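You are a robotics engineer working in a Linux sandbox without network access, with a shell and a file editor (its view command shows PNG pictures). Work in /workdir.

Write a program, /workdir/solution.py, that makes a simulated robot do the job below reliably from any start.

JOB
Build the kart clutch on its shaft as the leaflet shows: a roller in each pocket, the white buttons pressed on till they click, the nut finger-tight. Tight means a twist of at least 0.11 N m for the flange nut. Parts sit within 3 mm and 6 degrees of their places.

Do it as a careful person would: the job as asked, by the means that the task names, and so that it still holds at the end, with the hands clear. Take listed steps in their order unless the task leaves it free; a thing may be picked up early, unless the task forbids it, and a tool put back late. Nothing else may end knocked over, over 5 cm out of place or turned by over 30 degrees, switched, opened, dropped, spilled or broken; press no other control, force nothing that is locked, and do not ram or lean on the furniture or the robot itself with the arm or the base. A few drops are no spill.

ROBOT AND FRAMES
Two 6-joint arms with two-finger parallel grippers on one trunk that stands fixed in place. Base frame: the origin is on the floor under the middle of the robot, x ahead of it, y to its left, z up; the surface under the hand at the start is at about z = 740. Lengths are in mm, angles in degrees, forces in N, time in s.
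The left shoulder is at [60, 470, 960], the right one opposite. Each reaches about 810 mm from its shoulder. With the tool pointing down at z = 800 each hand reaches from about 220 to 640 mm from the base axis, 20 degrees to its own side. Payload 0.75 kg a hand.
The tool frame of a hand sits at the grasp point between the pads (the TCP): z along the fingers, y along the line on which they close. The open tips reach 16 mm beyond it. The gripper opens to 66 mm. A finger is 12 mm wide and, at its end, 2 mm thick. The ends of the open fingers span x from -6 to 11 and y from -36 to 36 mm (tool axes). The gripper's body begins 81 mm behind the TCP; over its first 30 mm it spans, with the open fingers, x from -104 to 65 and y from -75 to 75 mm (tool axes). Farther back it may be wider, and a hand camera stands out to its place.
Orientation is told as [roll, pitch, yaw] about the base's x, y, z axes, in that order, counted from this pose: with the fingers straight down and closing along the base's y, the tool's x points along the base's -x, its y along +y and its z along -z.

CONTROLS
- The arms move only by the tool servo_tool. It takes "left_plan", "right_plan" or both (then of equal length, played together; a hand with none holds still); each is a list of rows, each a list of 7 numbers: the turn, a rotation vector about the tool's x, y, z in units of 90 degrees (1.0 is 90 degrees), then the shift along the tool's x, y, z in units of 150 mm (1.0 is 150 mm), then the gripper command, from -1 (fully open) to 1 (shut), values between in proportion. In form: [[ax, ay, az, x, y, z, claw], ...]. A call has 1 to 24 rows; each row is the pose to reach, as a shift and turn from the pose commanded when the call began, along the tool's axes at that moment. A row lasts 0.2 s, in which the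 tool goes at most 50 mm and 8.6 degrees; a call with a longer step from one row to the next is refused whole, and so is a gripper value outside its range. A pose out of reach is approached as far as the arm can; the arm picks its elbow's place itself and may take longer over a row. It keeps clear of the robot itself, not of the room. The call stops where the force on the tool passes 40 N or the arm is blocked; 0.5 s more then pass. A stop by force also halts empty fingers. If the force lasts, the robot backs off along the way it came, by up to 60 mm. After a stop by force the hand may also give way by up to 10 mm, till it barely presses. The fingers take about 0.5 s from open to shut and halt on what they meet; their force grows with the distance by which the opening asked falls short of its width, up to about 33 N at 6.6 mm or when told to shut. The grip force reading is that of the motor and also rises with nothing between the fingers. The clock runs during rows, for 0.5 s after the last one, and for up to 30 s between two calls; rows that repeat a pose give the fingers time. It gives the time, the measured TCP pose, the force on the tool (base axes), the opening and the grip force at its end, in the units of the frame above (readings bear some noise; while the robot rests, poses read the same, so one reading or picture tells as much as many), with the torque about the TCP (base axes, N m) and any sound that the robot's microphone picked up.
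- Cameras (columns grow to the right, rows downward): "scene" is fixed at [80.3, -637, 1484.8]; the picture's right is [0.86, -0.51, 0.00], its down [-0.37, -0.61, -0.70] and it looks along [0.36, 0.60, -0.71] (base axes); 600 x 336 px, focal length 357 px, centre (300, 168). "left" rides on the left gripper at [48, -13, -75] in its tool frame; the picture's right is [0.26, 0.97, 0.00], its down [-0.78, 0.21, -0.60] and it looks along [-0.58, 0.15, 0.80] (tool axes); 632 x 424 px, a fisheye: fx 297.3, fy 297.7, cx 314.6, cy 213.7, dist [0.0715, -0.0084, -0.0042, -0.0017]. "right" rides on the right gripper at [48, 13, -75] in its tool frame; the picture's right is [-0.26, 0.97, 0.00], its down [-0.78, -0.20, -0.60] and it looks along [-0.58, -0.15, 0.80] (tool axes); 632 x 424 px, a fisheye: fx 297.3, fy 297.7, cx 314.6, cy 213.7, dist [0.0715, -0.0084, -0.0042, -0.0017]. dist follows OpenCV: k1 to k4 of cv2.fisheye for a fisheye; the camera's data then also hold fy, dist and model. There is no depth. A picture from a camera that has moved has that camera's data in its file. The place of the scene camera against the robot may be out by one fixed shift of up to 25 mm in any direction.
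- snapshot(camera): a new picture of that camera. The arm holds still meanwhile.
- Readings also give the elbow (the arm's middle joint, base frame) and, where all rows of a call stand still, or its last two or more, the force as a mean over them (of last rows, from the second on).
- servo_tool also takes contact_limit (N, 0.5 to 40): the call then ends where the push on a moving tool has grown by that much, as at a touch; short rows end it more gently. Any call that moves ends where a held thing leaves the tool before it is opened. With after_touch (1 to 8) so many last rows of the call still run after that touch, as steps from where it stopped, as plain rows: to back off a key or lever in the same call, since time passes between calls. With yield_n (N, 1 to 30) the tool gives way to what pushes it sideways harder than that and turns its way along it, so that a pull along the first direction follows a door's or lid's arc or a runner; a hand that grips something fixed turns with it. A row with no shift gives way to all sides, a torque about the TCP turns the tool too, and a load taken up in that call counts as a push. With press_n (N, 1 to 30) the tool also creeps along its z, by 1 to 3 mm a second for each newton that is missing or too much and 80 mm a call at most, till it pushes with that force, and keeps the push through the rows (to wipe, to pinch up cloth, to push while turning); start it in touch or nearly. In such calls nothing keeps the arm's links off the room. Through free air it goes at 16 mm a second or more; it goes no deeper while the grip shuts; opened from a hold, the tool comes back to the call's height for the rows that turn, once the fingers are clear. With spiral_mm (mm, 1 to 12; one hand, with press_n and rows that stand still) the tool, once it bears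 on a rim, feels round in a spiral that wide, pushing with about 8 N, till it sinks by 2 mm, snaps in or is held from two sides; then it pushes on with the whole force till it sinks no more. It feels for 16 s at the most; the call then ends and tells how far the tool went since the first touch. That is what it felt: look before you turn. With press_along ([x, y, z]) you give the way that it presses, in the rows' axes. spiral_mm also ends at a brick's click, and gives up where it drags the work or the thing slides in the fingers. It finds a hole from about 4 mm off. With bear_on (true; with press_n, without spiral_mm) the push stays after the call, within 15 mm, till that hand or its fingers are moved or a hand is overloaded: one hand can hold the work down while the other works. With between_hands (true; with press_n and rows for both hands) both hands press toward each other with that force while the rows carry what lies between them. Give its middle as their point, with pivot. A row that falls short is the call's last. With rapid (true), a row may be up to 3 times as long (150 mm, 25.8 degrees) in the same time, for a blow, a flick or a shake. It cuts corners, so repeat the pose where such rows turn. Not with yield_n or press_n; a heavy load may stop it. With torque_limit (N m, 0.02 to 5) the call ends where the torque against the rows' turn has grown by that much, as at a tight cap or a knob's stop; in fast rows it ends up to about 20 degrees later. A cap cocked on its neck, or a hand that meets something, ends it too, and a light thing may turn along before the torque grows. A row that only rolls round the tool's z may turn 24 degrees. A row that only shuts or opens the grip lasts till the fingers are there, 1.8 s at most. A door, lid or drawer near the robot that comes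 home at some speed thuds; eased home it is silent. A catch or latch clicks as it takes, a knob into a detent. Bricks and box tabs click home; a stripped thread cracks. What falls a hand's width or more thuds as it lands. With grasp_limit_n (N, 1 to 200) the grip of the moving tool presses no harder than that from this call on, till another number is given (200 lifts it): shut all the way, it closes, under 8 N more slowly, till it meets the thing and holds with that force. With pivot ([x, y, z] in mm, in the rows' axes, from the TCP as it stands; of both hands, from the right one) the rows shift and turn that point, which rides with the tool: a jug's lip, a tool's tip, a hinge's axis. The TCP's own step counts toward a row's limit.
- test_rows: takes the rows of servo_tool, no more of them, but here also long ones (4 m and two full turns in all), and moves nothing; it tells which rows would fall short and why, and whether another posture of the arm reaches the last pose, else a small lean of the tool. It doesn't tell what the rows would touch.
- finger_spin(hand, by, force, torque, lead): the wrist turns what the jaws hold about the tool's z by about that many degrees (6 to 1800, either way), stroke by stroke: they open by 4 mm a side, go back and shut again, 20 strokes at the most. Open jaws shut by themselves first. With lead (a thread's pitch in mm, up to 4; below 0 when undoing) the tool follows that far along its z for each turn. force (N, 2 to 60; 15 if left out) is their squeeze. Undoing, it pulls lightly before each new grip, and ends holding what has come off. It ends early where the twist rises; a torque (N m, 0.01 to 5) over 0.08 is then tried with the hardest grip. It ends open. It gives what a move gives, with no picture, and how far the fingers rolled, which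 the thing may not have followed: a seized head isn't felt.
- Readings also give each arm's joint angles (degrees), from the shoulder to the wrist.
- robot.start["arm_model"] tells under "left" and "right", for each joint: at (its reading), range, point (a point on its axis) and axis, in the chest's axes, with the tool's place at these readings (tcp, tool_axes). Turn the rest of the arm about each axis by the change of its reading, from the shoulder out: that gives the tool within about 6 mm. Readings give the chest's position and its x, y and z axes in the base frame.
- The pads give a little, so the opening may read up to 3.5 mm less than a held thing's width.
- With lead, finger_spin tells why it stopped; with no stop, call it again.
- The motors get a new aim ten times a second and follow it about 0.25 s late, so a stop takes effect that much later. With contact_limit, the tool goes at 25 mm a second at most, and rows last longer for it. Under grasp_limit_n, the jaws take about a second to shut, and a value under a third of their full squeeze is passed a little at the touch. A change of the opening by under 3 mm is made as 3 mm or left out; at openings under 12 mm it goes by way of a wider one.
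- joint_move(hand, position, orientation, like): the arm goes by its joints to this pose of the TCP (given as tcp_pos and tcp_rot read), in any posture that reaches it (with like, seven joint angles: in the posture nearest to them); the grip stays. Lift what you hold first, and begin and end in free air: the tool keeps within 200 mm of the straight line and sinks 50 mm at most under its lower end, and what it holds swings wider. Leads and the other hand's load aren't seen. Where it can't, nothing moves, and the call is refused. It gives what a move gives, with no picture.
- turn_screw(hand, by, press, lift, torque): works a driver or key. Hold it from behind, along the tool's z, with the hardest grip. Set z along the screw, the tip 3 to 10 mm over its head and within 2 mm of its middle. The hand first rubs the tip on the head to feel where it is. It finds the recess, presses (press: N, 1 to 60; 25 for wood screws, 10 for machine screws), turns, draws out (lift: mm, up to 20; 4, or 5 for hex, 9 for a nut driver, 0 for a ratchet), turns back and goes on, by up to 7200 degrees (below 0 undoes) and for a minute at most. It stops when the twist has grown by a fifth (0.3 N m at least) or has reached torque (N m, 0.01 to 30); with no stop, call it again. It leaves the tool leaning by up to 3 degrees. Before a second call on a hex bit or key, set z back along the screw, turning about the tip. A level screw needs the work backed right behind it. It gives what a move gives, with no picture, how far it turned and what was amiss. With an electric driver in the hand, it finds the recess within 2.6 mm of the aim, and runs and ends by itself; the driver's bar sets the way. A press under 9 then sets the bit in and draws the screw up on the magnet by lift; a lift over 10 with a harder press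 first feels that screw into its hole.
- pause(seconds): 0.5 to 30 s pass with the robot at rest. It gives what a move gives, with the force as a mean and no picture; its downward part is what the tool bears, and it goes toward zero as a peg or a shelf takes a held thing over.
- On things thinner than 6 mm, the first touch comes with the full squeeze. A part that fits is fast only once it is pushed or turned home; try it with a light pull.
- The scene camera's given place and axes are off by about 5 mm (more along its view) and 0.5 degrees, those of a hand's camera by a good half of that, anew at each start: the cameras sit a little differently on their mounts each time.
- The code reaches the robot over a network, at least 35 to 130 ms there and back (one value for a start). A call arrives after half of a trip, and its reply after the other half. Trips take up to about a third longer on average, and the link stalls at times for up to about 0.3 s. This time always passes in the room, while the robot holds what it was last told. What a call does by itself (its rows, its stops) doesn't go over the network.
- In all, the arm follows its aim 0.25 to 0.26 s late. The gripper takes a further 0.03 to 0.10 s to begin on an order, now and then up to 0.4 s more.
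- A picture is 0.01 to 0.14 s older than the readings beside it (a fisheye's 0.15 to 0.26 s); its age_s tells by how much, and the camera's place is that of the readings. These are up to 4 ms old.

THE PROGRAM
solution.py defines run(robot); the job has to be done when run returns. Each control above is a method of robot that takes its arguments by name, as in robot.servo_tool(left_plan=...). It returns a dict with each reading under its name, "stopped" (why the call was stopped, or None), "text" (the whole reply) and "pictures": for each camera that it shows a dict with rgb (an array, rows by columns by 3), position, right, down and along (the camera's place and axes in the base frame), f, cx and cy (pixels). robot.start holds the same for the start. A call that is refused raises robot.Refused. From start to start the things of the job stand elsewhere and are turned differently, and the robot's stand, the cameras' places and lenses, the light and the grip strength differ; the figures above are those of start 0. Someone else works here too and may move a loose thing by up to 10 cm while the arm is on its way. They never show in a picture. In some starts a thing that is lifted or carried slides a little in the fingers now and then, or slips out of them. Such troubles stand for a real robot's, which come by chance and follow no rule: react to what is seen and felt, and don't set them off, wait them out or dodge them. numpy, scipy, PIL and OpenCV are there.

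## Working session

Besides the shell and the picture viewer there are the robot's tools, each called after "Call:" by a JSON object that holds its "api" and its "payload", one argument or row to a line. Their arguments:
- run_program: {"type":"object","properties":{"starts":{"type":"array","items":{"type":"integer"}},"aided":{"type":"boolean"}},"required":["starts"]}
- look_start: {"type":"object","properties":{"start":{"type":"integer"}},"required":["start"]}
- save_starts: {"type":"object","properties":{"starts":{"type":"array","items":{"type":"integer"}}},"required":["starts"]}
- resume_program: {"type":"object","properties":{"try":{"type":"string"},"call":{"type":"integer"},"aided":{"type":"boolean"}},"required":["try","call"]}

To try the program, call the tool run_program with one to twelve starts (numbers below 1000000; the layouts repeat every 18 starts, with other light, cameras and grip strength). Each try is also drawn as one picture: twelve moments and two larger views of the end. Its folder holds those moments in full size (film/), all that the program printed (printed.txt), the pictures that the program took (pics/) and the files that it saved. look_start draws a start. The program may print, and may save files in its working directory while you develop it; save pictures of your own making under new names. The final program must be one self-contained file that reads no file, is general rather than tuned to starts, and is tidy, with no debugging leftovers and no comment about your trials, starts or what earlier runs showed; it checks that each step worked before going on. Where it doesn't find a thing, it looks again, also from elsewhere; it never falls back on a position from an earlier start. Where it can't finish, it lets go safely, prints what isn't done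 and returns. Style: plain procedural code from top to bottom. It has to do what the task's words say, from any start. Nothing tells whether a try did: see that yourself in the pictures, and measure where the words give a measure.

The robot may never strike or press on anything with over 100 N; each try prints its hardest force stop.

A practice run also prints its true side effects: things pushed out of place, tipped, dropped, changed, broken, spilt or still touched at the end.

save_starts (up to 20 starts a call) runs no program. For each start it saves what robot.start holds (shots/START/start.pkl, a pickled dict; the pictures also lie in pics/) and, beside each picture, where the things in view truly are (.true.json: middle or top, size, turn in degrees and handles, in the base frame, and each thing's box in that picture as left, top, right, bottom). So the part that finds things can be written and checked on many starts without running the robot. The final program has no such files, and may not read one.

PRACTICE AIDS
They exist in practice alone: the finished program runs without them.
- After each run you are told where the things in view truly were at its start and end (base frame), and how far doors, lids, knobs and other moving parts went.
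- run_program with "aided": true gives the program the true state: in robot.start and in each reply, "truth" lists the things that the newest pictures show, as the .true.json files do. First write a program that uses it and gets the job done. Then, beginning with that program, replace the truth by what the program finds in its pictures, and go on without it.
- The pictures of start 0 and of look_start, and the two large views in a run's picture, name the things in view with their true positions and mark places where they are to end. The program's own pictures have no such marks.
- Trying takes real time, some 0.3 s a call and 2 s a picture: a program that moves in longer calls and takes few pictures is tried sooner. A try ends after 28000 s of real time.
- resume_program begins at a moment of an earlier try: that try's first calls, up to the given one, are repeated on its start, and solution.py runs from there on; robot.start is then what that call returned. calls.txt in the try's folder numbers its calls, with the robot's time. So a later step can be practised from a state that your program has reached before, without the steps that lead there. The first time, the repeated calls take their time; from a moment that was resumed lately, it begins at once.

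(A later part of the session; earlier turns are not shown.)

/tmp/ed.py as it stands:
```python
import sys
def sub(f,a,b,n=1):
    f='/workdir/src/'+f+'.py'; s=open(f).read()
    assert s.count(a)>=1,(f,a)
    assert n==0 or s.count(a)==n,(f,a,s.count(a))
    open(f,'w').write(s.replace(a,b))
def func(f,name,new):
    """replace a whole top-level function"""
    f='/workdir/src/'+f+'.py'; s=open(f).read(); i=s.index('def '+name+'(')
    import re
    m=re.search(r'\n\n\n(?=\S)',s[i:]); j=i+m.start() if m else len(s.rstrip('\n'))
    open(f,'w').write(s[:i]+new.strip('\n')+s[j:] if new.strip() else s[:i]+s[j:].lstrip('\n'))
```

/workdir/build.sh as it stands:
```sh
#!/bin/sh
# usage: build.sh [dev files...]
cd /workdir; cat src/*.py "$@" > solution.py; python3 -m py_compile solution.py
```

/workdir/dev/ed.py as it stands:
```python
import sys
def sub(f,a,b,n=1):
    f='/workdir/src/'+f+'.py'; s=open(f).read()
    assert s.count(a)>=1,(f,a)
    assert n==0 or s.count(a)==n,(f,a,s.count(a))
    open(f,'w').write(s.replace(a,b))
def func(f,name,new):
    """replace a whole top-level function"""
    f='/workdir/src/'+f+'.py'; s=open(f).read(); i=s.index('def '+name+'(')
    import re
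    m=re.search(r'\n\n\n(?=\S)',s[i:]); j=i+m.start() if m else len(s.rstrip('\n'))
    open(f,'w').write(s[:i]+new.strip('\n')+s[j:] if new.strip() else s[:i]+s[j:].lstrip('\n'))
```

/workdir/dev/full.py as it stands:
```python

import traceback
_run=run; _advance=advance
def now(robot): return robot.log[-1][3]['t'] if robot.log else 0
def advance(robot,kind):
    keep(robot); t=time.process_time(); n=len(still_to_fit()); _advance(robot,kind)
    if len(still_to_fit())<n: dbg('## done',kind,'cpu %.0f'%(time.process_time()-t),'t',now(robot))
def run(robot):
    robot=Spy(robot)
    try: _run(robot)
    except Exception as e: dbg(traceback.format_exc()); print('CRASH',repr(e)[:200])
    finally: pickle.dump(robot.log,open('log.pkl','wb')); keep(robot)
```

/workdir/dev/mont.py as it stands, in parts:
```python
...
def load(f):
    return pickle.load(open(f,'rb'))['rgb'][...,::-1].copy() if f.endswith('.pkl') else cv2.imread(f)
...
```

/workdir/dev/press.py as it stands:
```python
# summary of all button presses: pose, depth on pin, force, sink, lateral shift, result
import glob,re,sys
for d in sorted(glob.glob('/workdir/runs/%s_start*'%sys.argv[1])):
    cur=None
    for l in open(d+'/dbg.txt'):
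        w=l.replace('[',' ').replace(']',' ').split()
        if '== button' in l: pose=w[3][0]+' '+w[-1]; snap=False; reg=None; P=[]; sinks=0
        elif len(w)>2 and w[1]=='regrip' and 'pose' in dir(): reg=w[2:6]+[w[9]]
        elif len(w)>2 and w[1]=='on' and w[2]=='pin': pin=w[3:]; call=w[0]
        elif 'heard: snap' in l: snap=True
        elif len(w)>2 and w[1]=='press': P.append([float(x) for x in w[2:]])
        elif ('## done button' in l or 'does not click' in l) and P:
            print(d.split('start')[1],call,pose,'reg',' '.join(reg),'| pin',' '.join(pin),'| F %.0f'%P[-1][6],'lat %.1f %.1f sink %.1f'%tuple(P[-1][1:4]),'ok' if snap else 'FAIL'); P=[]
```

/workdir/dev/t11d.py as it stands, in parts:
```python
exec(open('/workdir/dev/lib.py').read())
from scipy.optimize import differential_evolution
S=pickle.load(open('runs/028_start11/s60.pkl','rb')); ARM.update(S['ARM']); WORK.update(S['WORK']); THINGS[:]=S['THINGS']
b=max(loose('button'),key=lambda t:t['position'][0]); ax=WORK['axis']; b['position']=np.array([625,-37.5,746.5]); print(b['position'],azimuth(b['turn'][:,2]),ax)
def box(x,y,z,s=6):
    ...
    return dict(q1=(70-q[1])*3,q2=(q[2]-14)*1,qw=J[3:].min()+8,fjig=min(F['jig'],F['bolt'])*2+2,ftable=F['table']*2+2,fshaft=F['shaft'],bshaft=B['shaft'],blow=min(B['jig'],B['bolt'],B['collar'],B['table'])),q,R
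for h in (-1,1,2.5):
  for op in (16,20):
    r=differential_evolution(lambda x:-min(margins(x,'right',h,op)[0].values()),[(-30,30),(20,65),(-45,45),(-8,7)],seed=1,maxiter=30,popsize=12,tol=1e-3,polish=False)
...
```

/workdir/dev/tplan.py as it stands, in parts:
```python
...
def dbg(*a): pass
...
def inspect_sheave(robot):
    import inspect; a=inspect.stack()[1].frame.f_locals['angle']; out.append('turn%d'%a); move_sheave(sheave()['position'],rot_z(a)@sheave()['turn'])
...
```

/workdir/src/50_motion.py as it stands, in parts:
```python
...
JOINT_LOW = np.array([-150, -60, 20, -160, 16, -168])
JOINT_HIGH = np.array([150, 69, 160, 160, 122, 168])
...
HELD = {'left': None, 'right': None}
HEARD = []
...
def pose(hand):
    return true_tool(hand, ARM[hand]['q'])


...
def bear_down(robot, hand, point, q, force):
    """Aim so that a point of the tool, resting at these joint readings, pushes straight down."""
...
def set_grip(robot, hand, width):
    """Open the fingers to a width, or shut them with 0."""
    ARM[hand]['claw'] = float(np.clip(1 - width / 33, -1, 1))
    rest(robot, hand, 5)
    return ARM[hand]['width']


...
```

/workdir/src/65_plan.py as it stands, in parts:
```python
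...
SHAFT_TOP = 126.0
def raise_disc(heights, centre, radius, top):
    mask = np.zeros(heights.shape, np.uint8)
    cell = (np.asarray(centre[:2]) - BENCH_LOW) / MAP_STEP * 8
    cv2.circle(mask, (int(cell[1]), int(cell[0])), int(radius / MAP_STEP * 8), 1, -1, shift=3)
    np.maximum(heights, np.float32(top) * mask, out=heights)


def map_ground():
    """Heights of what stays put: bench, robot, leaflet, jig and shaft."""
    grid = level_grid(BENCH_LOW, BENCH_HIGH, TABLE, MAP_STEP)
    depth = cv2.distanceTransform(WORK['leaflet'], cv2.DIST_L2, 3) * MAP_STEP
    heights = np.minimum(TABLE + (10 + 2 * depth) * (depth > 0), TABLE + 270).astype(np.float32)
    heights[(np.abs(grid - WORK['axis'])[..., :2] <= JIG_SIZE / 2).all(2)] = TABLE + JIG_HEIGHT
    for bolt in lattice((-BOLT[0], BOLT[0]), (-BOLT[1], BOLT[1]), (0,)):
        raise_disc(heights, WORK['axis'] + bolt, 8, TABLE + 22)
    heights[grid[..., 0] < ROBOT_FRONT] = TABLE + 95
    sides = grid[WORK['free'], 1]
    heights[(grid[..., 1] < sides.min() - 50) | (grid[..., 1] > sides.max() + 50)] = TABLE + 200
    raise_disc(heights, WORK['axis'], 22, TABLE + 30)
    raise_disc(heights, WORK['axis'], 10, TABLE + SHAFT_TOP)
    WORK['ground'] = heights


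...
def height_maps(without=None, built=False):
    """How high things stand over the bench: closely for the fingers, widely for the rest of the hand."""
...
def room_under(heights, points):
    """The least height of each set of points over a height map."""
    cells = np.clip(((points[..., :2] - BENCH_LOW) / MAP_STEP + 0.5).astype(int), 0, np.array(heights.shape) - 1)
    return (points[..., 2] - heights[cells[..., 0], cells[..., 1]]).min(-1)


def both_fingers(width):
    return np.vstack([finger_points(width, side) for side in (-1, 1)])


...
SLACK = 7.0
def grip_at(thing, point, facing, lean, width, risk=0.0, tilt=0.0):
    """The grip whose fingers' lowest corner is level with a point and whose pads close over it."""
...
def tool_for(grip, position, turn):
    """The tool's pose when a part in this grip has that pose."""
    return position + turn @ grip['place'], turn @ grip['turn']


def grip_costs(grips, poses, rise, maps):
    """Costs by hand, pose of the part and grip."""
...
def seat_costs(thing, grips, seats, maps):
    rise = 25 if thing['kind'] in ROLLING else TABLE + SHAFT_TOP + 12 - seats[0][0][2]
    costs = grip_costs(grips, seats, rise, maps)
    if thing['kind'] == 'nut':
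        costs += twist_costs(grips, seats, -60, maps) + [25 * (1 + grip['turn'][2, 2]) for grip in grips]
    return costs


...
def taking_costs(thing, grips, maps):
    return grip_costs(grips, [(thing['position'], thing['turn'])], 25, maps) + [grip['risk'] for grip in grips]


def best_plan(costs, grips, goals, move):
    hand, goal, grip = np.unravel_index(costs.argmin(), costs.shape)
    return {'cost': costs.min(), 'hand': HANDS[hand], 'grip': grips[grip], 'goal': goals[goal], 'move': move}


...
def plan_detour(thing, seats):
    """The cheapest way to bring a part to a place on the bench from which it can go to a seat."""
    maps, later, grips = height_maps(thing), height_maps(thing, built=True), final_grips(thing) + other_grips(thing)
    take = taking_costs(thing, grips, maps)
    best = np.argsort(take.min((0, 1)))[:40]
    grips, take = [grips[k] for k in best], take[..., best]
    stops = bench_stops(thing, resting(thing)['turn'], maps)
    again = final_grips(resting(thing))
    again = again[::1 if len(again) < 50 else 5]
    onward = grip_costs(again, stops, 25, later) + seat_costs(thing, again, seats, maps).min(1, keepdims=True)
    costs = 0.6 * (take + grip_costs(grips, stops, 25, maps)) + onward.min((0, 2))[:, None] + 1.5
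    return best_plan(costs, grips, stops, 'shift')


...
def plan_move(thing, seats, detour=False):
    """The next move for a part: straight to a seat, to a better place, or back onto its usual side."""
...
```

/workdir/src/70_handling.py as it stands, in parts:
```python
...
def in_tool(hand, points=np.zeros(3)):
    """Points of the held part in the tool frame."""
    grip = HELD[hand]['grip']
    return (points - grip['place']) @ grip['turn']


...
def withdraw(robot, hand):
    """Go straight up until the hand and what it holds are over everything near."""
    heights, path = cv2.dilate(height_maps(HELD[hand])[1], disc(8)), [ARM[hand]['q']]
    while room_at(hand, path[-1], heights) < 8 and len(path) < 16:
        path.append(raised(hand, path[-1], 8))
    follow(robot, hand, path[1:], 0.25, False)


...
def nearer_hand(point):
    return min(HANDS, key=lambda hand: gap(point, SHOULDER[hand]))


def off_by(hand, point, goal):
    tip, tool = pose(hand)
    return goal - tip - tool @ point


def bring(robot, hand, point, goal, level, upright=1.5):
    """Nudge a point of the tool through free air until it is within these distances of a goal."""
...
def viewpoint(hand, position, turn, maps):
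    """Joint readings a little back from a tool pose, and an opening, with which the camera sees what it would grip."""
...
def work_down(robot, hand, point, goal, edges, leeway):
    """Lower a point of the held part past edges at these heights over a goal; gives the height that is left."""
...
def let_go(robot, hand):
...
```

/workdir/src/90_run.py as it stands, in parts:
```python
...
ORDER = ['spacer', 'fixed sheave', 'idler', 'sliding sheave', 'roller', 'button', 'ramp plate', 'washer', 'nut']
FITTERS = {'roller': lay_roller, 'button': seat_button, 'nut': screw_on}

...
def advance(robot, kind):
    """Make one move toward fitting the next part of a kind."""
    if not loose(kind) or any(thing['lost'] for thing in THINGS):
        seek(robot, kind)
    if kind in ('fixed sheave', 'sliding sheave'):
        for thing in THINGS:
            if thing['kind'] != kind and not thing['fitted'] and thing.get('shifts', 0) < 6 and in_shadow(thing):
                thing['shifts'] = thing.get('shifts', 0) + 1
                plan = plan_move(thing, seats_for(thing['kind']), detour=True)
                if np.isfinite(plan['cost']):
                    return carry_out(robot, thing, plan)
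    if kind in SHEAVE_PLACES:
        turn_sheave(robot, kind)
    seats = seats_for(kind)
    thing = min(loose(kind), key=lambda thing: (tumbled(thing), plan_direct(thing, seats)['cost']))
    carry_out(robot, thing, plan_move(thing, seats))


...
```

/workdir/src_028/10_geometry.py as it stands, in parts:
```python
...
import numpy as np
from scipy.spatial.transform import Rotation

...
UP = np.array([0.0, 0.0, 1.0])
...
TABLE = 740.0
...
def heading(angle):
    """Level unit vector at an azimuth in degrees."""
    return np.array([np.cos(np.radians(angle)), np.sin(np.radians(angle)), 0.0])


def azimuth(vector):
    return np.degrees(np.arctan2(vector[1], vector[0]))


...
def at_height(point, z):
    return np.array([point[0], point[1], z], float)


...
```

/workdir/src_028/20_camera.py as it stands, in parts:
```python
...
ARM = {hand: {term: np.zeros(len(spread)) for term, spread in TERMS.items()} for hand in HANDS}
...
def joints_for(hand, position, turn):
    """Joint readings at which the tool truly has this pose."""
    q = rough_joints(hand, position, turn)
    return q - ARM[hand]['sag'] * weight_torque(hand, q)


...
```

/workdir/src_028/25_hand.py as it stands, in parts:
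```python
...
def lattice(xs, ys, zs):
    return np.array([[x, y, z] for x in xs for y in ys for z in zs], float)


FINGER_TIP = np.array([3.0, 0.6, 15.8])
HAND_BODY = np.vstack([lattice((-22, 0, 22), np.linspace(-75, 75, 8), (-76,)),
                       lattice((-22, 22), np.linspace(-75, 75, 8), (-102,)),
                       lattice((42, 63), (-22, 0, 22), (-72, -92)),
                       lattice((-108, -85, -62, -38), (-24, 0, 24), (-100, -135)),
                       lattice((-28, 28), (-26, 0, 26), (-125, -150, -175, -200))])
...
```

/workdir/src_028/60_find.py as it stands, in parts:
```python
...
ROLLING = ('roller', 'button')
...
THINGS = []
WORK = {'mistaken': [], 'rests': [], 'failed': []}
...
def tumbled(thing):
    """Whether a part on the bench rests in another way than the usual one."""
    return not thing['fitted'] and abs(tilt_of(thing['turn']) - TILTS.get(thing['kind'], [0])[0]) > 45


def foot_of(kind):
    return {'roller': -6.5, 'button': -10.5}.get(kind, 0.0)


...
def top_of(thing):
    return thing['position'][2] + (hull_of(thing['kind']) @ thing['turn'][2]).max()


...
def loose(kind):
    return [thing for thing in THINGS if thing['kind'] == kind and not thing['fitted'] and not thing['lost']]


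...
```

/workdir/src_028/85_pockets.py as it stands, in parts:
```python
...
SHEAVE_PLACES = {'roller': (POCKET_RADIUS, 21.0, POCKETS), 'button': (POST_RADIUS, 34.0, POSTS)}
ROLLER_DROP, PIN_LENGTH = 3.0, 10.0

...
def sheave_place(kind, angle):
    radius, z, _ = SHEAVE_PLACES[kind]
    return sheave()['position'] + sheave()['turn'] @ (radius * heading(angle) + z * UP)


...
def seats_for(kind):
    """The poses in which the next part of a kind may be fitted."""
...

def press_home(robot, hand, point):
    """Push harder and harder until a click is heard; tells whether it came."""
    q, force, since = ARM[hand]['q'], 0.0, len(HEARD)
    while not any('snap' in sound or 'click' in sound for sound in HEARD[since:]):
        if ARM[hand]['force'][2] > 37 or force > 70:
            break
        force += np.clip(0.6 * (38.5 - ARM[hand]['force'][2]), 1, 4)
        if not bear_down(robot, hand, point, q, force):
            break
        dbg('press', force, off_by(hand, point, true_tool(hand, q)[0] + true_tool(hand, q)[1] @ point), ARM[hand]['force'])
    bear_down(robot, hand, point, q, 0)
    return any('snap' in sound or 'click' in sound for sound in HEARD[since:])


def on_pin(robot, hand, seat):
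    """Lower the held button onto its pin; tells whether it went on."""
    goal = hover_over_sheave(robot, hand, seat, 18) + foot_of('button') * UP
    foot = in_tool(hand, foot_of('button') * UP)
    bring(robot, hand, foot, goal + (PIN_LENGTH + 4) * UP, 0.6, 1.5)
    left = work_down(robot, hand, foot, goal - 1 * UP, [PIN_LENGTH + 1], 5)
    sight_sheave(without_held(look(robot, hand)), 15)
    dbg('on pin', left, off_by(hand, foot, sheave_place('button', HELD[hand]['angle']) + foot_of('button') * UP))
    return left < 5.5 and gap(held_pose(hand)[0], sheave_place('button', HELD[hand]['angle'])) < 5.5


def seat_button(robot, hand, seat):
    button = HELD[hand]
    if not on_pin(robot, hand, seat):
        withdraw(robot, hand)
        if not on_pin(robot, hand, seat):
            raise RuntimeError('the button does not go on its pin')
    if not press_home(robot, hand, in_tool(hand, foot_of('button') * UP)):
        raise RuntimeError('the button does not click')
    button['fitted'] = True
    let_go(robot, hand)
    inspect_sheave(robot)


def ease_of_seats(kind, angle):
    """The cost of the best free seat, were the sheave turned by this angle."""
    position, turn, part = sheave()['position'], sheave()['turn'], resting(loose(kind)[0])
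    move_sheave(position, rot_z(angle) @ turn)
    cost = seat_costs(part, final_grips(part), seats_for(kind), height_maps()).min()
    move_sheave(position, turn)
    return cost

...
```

```bash
cd /workdir && python3 - <<'EOF'
exec(open('/workdir/dev/ed.py').read())
sub('65_plan','''    raise_disc(heights, WORK['axis'], 10, TABLE + SHAFT_TOP)
''','''    raise_disc(heights, WORK['axis'], 8.5, TABLE + SHAFT_TOP)
''')
sub('65_plan','''    rise = 25 if thing['kind'] in ROLLING else TABLE + SHAFT_TOP + 12 - seats[0][0][2]
    costs = grip_costs(grips, seats, rise, maps)
''','''    """Costs by hand, seat and grip of fitting a part."""
    if thing['kind'] in ROLLING:
        heights = maps[0].copy()
        raise_disc(heights, WORK['axis'], 14, TABLE + SHAFT_TOP + 3)
        return grip_costs(grips, seats, 25, (heights, maps[1]))
    costs = grip_costs(grips, seats, TABLE + SHAFT_TOP + 12 - seats[0][0][2], maps)
''')
func('85_pockets','press_home','''
def clicked():
    return any('snap' in sound or 'click' in sound for sound in HEARD)


def press_home(robot, hand, point, most):
    """Push harder and harder, up to a force, until a click is heard; gives how far the point sank."""
    q, force, start = ARM[hand]['q'], 0.0, -off_by(hand, point, np.zeros(3))
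    while not clicked() and ARM[hand]['force'][2] < most and force < most + 30:
        force += np.clip(0.6 * (most + 1.5 - ARM[hand]['force'][2]), 1, 4)
        if not bear_down(robot, hand, point, q, force):
            break
        dbg('press', force, off_by(hand, point, start), ARM[hand]['force'])
    sunk = off_by(hand, point, start)[2]
    bear_down(robot, hand, point, q, 0)
    return sunk


def press_cap(robot, hand, cap, most):
    """Press on a button's cap with the lowest corner of the shut finger tips."""
    set_grip(robot, hand, 0)
    corner = min(FINGER_TIP + [[-5, 0, 0], [5, 0, 0]], key=lambda corner: pose(hand)[1][2] @ corner)
    bring(robot, hand, corner, cap + 9 * UP, 0.8, 2)
    work_down(robot, hand, corner, cap - 2 * UP, [], 10)
    dbg('on cap', off_by(hand, corner, cap), ARM[hand]['force'])
    press_home(robot, hand, corner, most)
    withdraw(robot, hand)
''')
func('85_pockets','seat_button','''
def seat_button(robot, hand, seat):
    """Put the held button on its pin and press it, in the grip and then from above, until it clicks."""
    button = HELD[hand]
    if not on_pin(robot, hand, seat):
        withdraw(robot, hand)
        if not on_pin(robot, hand, seat):
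            raise RuntimeError('the button does not go on its pin')
    if press_home(robot, hand, in_tool(hand, foot_of('button') * UP), IN_GRIP) > 7.5 and not clicked():
        raise RuntimeError('the button has missed its pin')
    let_go(robot, hand)
    button.update(position=sheave_place('button', button['angle']), turn=np.eye(3))
    for most in (36, 42):
        if not clicked():
            press_cap(robot, hand, at_height(button['position'], top_of(button)), most)
    if not clicked():
        raise RuntimeError('the button does not click')
    button['fitted'] = True
    inspect_sheave(robot)
''')
sub('85_pockets','''ROLLER_DROP, PIN_LENGTH = 3.0, 10.0''','''ROLLER_DROP, PIN_LENGTH, IN_GRIP = 3.0, 10.0, 25.0''')
sub('85_pockets','''    bring(robot, hand, foot, goal + (PIN_LENGTH + 4) * UP, 0.6, 1.5)
''','''    bring(robot, hand, foot, goal + (PIN_LENGTH + 4) * UP, 0.6, 1.5)
    HEARD.clear()
''')
sub('90_run','key=lambda thing: (tumbled(thing), plan','key=lambda thing: (not tumbled(thing), plan')
EOF
timeout 550 python3 dev/tplan.py runs/011_start0 runs/013_start2 runs/013_start3 runs/013_start5 runs/013_start6 runs/013_start9 runs/013_start12 runs/013_start13; grep -n "== button" runs/029_start53/dbg.txt runs/029_start44/dbg.txt runs/029_start55/dbg.txt | head -30; cat dev/x10.py | head -30
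```

```text
_start0 19s but:R4.6> but:R3.5> but:R3.7> nut:R3.1> []
_start2 22s rol:R1.5> was:R1.9> but:R5.3> but:R3.5> but:R3.6> []
_start3 22s but:R4.9> fix:L2.0> sli:L2.8 but:R2.7 but:R3.5> nut:L3.4> []
_start5 20s nut:R1.6> sli:L1.9> but:R3.5> []
_start6 19s rol:R2.4 rol:R1.9> rol:R2.0> rol:R2.3> but:R3.0 but:L3.5> nut:R2.8> []
_start9 17s but:R3.7> but:R4.3> fix:L2.8 sli:L2.7 but:R3.6> []
start12 23s rol:R2.3> rol:R2.0> rol:R2.0> rol:R2.5> but:R2.5 but:R3.5> but:R7.3> nut:L3.2 []
start13 16s nut:L1.8> rol:R1.9> rol:R2.1> but:R2.3 but:L3.6> ram:R3.0 []
runs/029_start53/dbg.txt:47:92 == button left 3.86 shift -68/35 -59/35
runs/029_start53/dbg.txt:229:358 == button left 1.57 fit 29/45 -180/-45
runs/029_start53/dbg.txt:265:408 == button left 1.58 fit -119/40 -160/-50
runs/029_start53/dbg.txt:304:464 == button left 1.58 fit -119/40 59/-50
runs/029_start53/dbg.txt:334:503 == button right 2.23 fit -35/35 -180/-55
runs/029_start53/dbg.txt:346:524 == button right 3.81 shift 34/28 -30/28
runs/029_start53/dbg.txt:350:528 == button right 3.80 shift 36/28 60/28
runs/029_start53/dbg.txt:361:545 == button right 1.57 fit -29/45 -180/-45
runs/029_start53/dbg.txt:393:580 == button right 3.67 shift -14/-10 120/-10
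runs/029_start53/dbg.txt:404:598 == button right 1.57 fit 119/45 -100/-45
runs/029_start53/dbg.txt:444:649 == button right 1.57 fit 120/45 -80/-45
runs/029_start44/dbg.txt:243:418 == button right 1.60 fit -24/40 -180/-50
runs/029_start44/dbg.txt:258:440 == button right 1.61 fit -38/35 -180/-55
runs/029_start44/dbg.txt:295:486 == button right 1.61 fit 120/35 -180/-55
runs/029_start44/dbg.txt:325:521 == button right 4.62 shift 177/-35 -70/-35
runs/029_start44/dbg.txt:337:539 == button right 1.57 fit 0/45 -180/-45
runs/029_start44/dbg.txt:366:571 == button right 3.49 shift 54/0 59/0
runs/029_start44/dbg.txt:370:575 == button right 3.49 shift -37/0 150/0
runs/029_start44/dbg.txt:381:593 == button left 1.57 fit -120/45 100/-45
runs/029_start55/dbg.txt:67:128 == button right 4.24 shift 43/19 -60/19
runs/029_start55/dbg.txt:269:425 == button right 1.57 fit 0/45 -180/-45
runs/029_start55/dbg.txt:301:460 == button right 1.57 fit -62/45 -100/-45
runs/029_start55/dbg.txt:334:496 == button right 3.49 shift -25/0 -60/0
runs/029_start55/dbg.txt:338:499 == button right 2.19 fit -28/45 -110/-45

# tip parts over, lose them, find them and right them
def truth_of(robot,kind,p):
    T=[t for t in robot.last.get('truth') or [] if kind.split()[-1] in t['name'] and gap(t['centre'],p)<40]
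    return [(np.round(t['centre']).tolist(),t['yaw'],t['tilt']) for t in T]
def attempt(robot,f):
    try: f()
    except (RuntimeError,robot.Refused) as e:
        dbg('SETBACK',e); print('setback',e); recover(robot)
def build(robot):
    for kind,tilts in (('idler',[90]),('roller',[0]),('nut',[106]),('spacer',[90]),('button',[0]),('nut',[106,180])):
        keep(robot)
        th=min(loose(kind),key=lambda t:plan_direct(t,seats_for(kind))['cost'])
        for w in tilts:
            for _ in range(3):
                if abs(tilt_of(th['turn'])-w)<30 or th['lost']: break
                attempt(robot,lambda:carry_out(robot,th,plan_tipping(th,w)))
        p=th['position']; look_at(robot,nearer_hand(p),at_height(p,TABLE),200,20); print('TIPPED',kind,tilts,truth_of(robot,kind,p)); dbg('TIPPED',kind,p,truth_of(robot,kind,p))
        th['lost']=True; th['position']=p+[12,-10,30]; others=[id(t) for t in THINGS]; keep(robot)
        for _ in range(5):
            if any(t['lost'] for t in THINGS) or len(loose(kind))<KINDS[kind][0]: attempt(robot,lambda:seek(robot,kind))
            new=[t for t in loose(kind) if id(t) not in others]
            if not new: print(' not found'); break
            th=new[0]; dbg('FOUND',th['position'],tilt_of(th['turn']))
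            if tumbled(th): attempt(robot,lambda:carry_out(robot,th,plan_move(th,None)))
            else:
                v=look_at(robot,nearer_hand(th['position']),middle_of(th),130,25); attempt(robot,lambda:sight(v,th))
                if not tumbled(th) and not th['lost']: print(' RIGHTED',_,th['position'].round(),truth_of(robot,kind,th['position'])); break
```

```bash
cd /workdir && python3 - <<'EOF'
s=open('dev/t11d.py').read()
head,rest=s.split("S=pickle.load",1)
rest="S=pickle.load"+rest
rest=rest.replace("'runs/028_start11/s60.pkl'","'runs/028_start%s/s60.pkl'%sys.argv[1]").replace("b['position']=np.array([625,-37.5,746.5])","b['position']=b['position']+[0.8,1.2,0]+float(sys.argv[2])*heading(-26)").replace("for h in (-1,1,2.5):","for h in (1,):").replace("for op in (16,20):","for op in (18,):")
open('dev/t11e.py','w').write(head+rest)
EOF
for s in 11 29 47 65; do for dx in 0 8; do python3 dev/t11e.py $s $dx | tail -1; done; done
```

```text
1 18 [-18.  46.  29.  -8.] {'q1': 1.2, 'q2': 30.9, 'qw': 31.6, 'fjig': 1.3, 'ftable': 6.0, 'fshaft': 17.6, 'bshaft': 1.8, 'blow': 1.9} [ 26.7  69.6  44.9  62.2  39.6 -43.1]
1 18 [-19.  47.  28.  -8.] {'q1': 2.7, 'q2': 32.0, 'qw': 28.8, 'fjig': 7.3, 'ftable': 6.6, 'fshaft': 23.0, 'bshaft': 3.4, 'blow': 3.0} [ 26.7  69.1  46.   62.8  36.8 -44.5]
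1 18 [-19.  46.  28.  -8.] {'q1': 1.9, 'q2': 31.2, 'qw': 31.6, 'fjig': 1.9, 'ftable': 6.3, 'fshaft': 17.9, 'bshaft': 1.9, 'blow': 2.2} [ 26.7  69.4  45.2  62.1  39.6 -44.7]
1 18 [-16.  49.  22.  -8.] {'q1': 3.4, 'q2': 32.4, 'qw': 29.1, 'fjig': 5.6, 'ftable': 8.4, 'fshaft': 23.3, 'bshaft': 4.3, 'blow': 3.5} [ 26.7  68.9  46.4  63.4  37.1 -52.4]
1 18 [-20.  47.  29.  -8.] {'q1': 2.2, 'q2': 32.2, 'qw': 30.8, 'fjig': 1.7, 'ftable': 6.0, 'fshaft': 17.7, 'bshaft': 3.1, 'blow': 1.8} [ 26.6  69.3  46.2  65.   38.8 -46.5]
1 18 [-17.  49.  22.  -8.] {'q1': 3.2, 'q2': 32.1, 'qw': 28.7, 'fjig': 5.4, 'ftable': 8.7, 'fshaft': 22.8, 'bshaft': 3.1, 'blow': 3.8} [ 26.9  68.9  46.1  62.3  36.7 -51.6]
1 18 [-19.  48.  29.  -8.] {'q1': 1.7, 'q2': 32.1, 'qw': 31.0, 'fjig': 1.6, 'ftable': 6.1, 'fshaft': 17.9, 'bshaft': 3.9, 'blow': 1.6} [ 26.4  69.4  46.1  65.7  39.  -47.9]
1 18 [-16.  49.  22.  -8.] {'q1': 3.3, 'q2': 32.4, 'qw': 28.5, 'fjig': 5.4, 'ftable': 8.7, 'fshaft': 22.8, 'bshaft': 3.3, 'blow': 3.3} [ 26.8  68.9  46.4  63.1  36.5 -52.7]
```

```bash
cd /workdir && python3 - <<'EOF'
exec(open('/workdir/dev/ed.py').read())
sub('10_geometry','from scipy.spatial','from scipy.optimize import differential_evolution\nfrom scipy.spatial')
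sub('65_plan','''def best_plan(''','''def snug_grip(hand, button, facing, heights):
    """The slanted grip on a lying button that keeps farthest from the joints' ends, the shaft and the ground."""
    middle, axis = button['position'], button['turn'][:, 2]
    shell = np.vstack([HAND_BODY, lattice(np.linspace(-22, 22, 7), np.linspace(-75, 75, 21), (-76,)), both_fingers(19)])

    def grip_for(shift, askew, lean, tilt):
        point = middle + shift * axis - (13 + SLACK) / 2 * abs(np.sin(np.radians(tilt))) * UP
        return grip_at(button, point, facing + askew, lean, 13, 2.0, tilt)

    def leeway(values):
        position, turn = tool_for(grip_for(*values), middle, button['turn'])
        q, points = joints_for(hand, position, turn), position + shell @ turn.T
        from_shaft = np.linalg.norm((points - WORK['axis'])[points[:, 2] < TABLE + SHAFT_TOP + 2, :2], axis=1) - 8.5
        return min(3 * (1 + np.minimum(q - JOINT_LOW, JOINT_HIGH - q).min()), from_shaft.min(initial=99),
                   room_under(heights, points) + 1)

    best = differential_evolution(lambda values: -leeway(values), [(-7.5, 7.5), (-22, 22), (-35, 55), (-34, 34)],
                                  seed=0, maxiter=45, popsize=12, polish=False)
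    dbg('snug', hand, best.x, -best.fun)
    return grip_for(*best.x), -best.fun


def snug_grips(button, maps):
    """Grips and their costs for a button that lies where no ordinary grip has room."""
    found = [snug_grip(hand, button, azimuth(button['turn'][:, 2]) + side, maps[0])
             for hand in HANDS for side in (0, 180)]
    costs = [[8 - leeway if k // 2 == row and leeway > -2 else np.inf for k, (_, leeway) in enumerate(found)]
             for row in range(2)]
    return [grip for grip, _ in found], np.array(costs)[:, None]


def best_plan(''')
sub('65_plan','''    take = taking_costs(thing, grips, maps)
    best = np.argsort(take.min((0, 1)))[:40]
''','''    take = taking_costs(thing, grips, maps)
    if thing['kind'] == 'button' and np.isinf(take.min()):
        grips, take = snug_grips(thing, maps)
    best = np.argsort(take.min((0, 1)))[:40]
''')
EOF
cat > dev/t11f.py <<'EOF'
exec(open('/workdir/dev/lib.py').read())
for st in (11,29,47,65):
    S=pickle.load(open('runs/028_start%d/s60.pkl'%st,'rb')); ARM.update(S['ARM']); WORK.update(S['WORK']); THINGS[:]=S['THINGS']; map_ground()
    b=max(loose('button'),key=lambda t:t['position'][0]); b['position']=b['position']+[0.8,1.2,0]; t=time.time()
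    p=plan_move(b,seats_for('button'),True); print(p['cost'],p['hand'],p['goal'][0],time.time()-t)
    pos,R=tool_for(p['grip'],b['position'],b['turn']); print(viewpoint(p['hand'],pos,R,height_maps(b)))
EOF
python3 dev/t11f.py
```

```text
snug left [ 5.37 -4.79  2.37 -0.21] -23.784843848492343
snug left [-3.98 -0.57  2.43  0.05] -23.785055849532895
snug right [ -7.08 -16.72  46.8   30.06] -0.17309565904849933
snug right [-5.54 -9.11  1.62  0.58] -23.768692838417138
8.260681290953972 right [ 430.  -280.   746.5] 2.8070452213287354
(array([ 24.59,  60.91,  57.02,  67.75,  40.27, -50.62]), 50)
snug left [ 4.85 -6.59  1.95 -0.51] -23.722558754142668
snug left [ 4.35 -6.46  2.36  0.05] -23.719366365499184
snug right [ -4.51 -17.    50.82  28.88] 1.9418796636079723
snug right [ 1.37 11.64  1.85 -0.38] -24.04470769610704
7.329456745208971 right [ 430.  -280.   746.5] 3.155357599258423
(array([ 24.68,  60.4 ,  60.06,  75.4 ,  38.29, -60.35]), 50)
snug left [ 5.93 -2.08  2.51 -0.85] -23.255940436406462
snug left [ 2.92 -7.77  2.29  0.09] -23.252077222935696
snug right [ -7.32 -21.02  46.89  31.54] 0.09902985821827315
snug right [-4.65 12.64  2.41  0.9 ] -23.83760523568894
8.145106394826648 right [ 430.  -280.   746.5] 2.524585247039795
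(array([ 24.47,  60.81,  57.74,  69.57,  40.06, -50.84]), 50)
snug left [ 3.76  3.91  2.13 -0.96] -23.56642121064955
snug left [ 3.88  5.87  2.06 -0.4 ] -23.560050254861792
snug right [ -6.06 -19.46  47.42  30.48] -0.13213447999430628
snug right [-6.96 -0.27  2.18  0.32] -23.769711281941
8.295490528166589 right [ 430.  -280.   746.5] 2.7778518199920654
(array([ 24.59,  60.9 ,  57.55,  69.41,  39.68, -51.91]), 50)
```

```bash
cd /workdir && python3 - <<'EOF'
exec(open('/workdir/dev/ed.py').read())
func('65_plan','snug_grips','''
def snug_grips(button, maps):
    """Grips and their costs for a button that lies where no ordinary grip has room."""
    hand, facing = nearer_hand(button['position']), azimuth(button['turn'][:, 2])
    grips, leeways = zip(*(snug_grip(hand, button, facing + side, maps[0]) for side in (0, 180)))
    costs = np.full((2, 1, 2), np.inf)
    costs[HANDS.index(hand), 0] = [8 - leeway if leeway > -2 else np.inf for leeway in leeways]
    return grips, costs
''')
EOF
python3 dev/t11f.py | tail -3; cat > dev/x12.py <<'EOF'

IN_GRIP=6.0
EOF
./build.sh dev/spy.py dev/full.py dev/x12.py
```

```text
snug right [-6.96 -0.27  2.18  0.32] -23.769711281941
8.295490528166589 right [ 430.  -280.   746.5] 2.187009572982788
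(array([ 24.59,  60.9 ,  57.55,  69.41,  39.68, -51.91]), 50)
```

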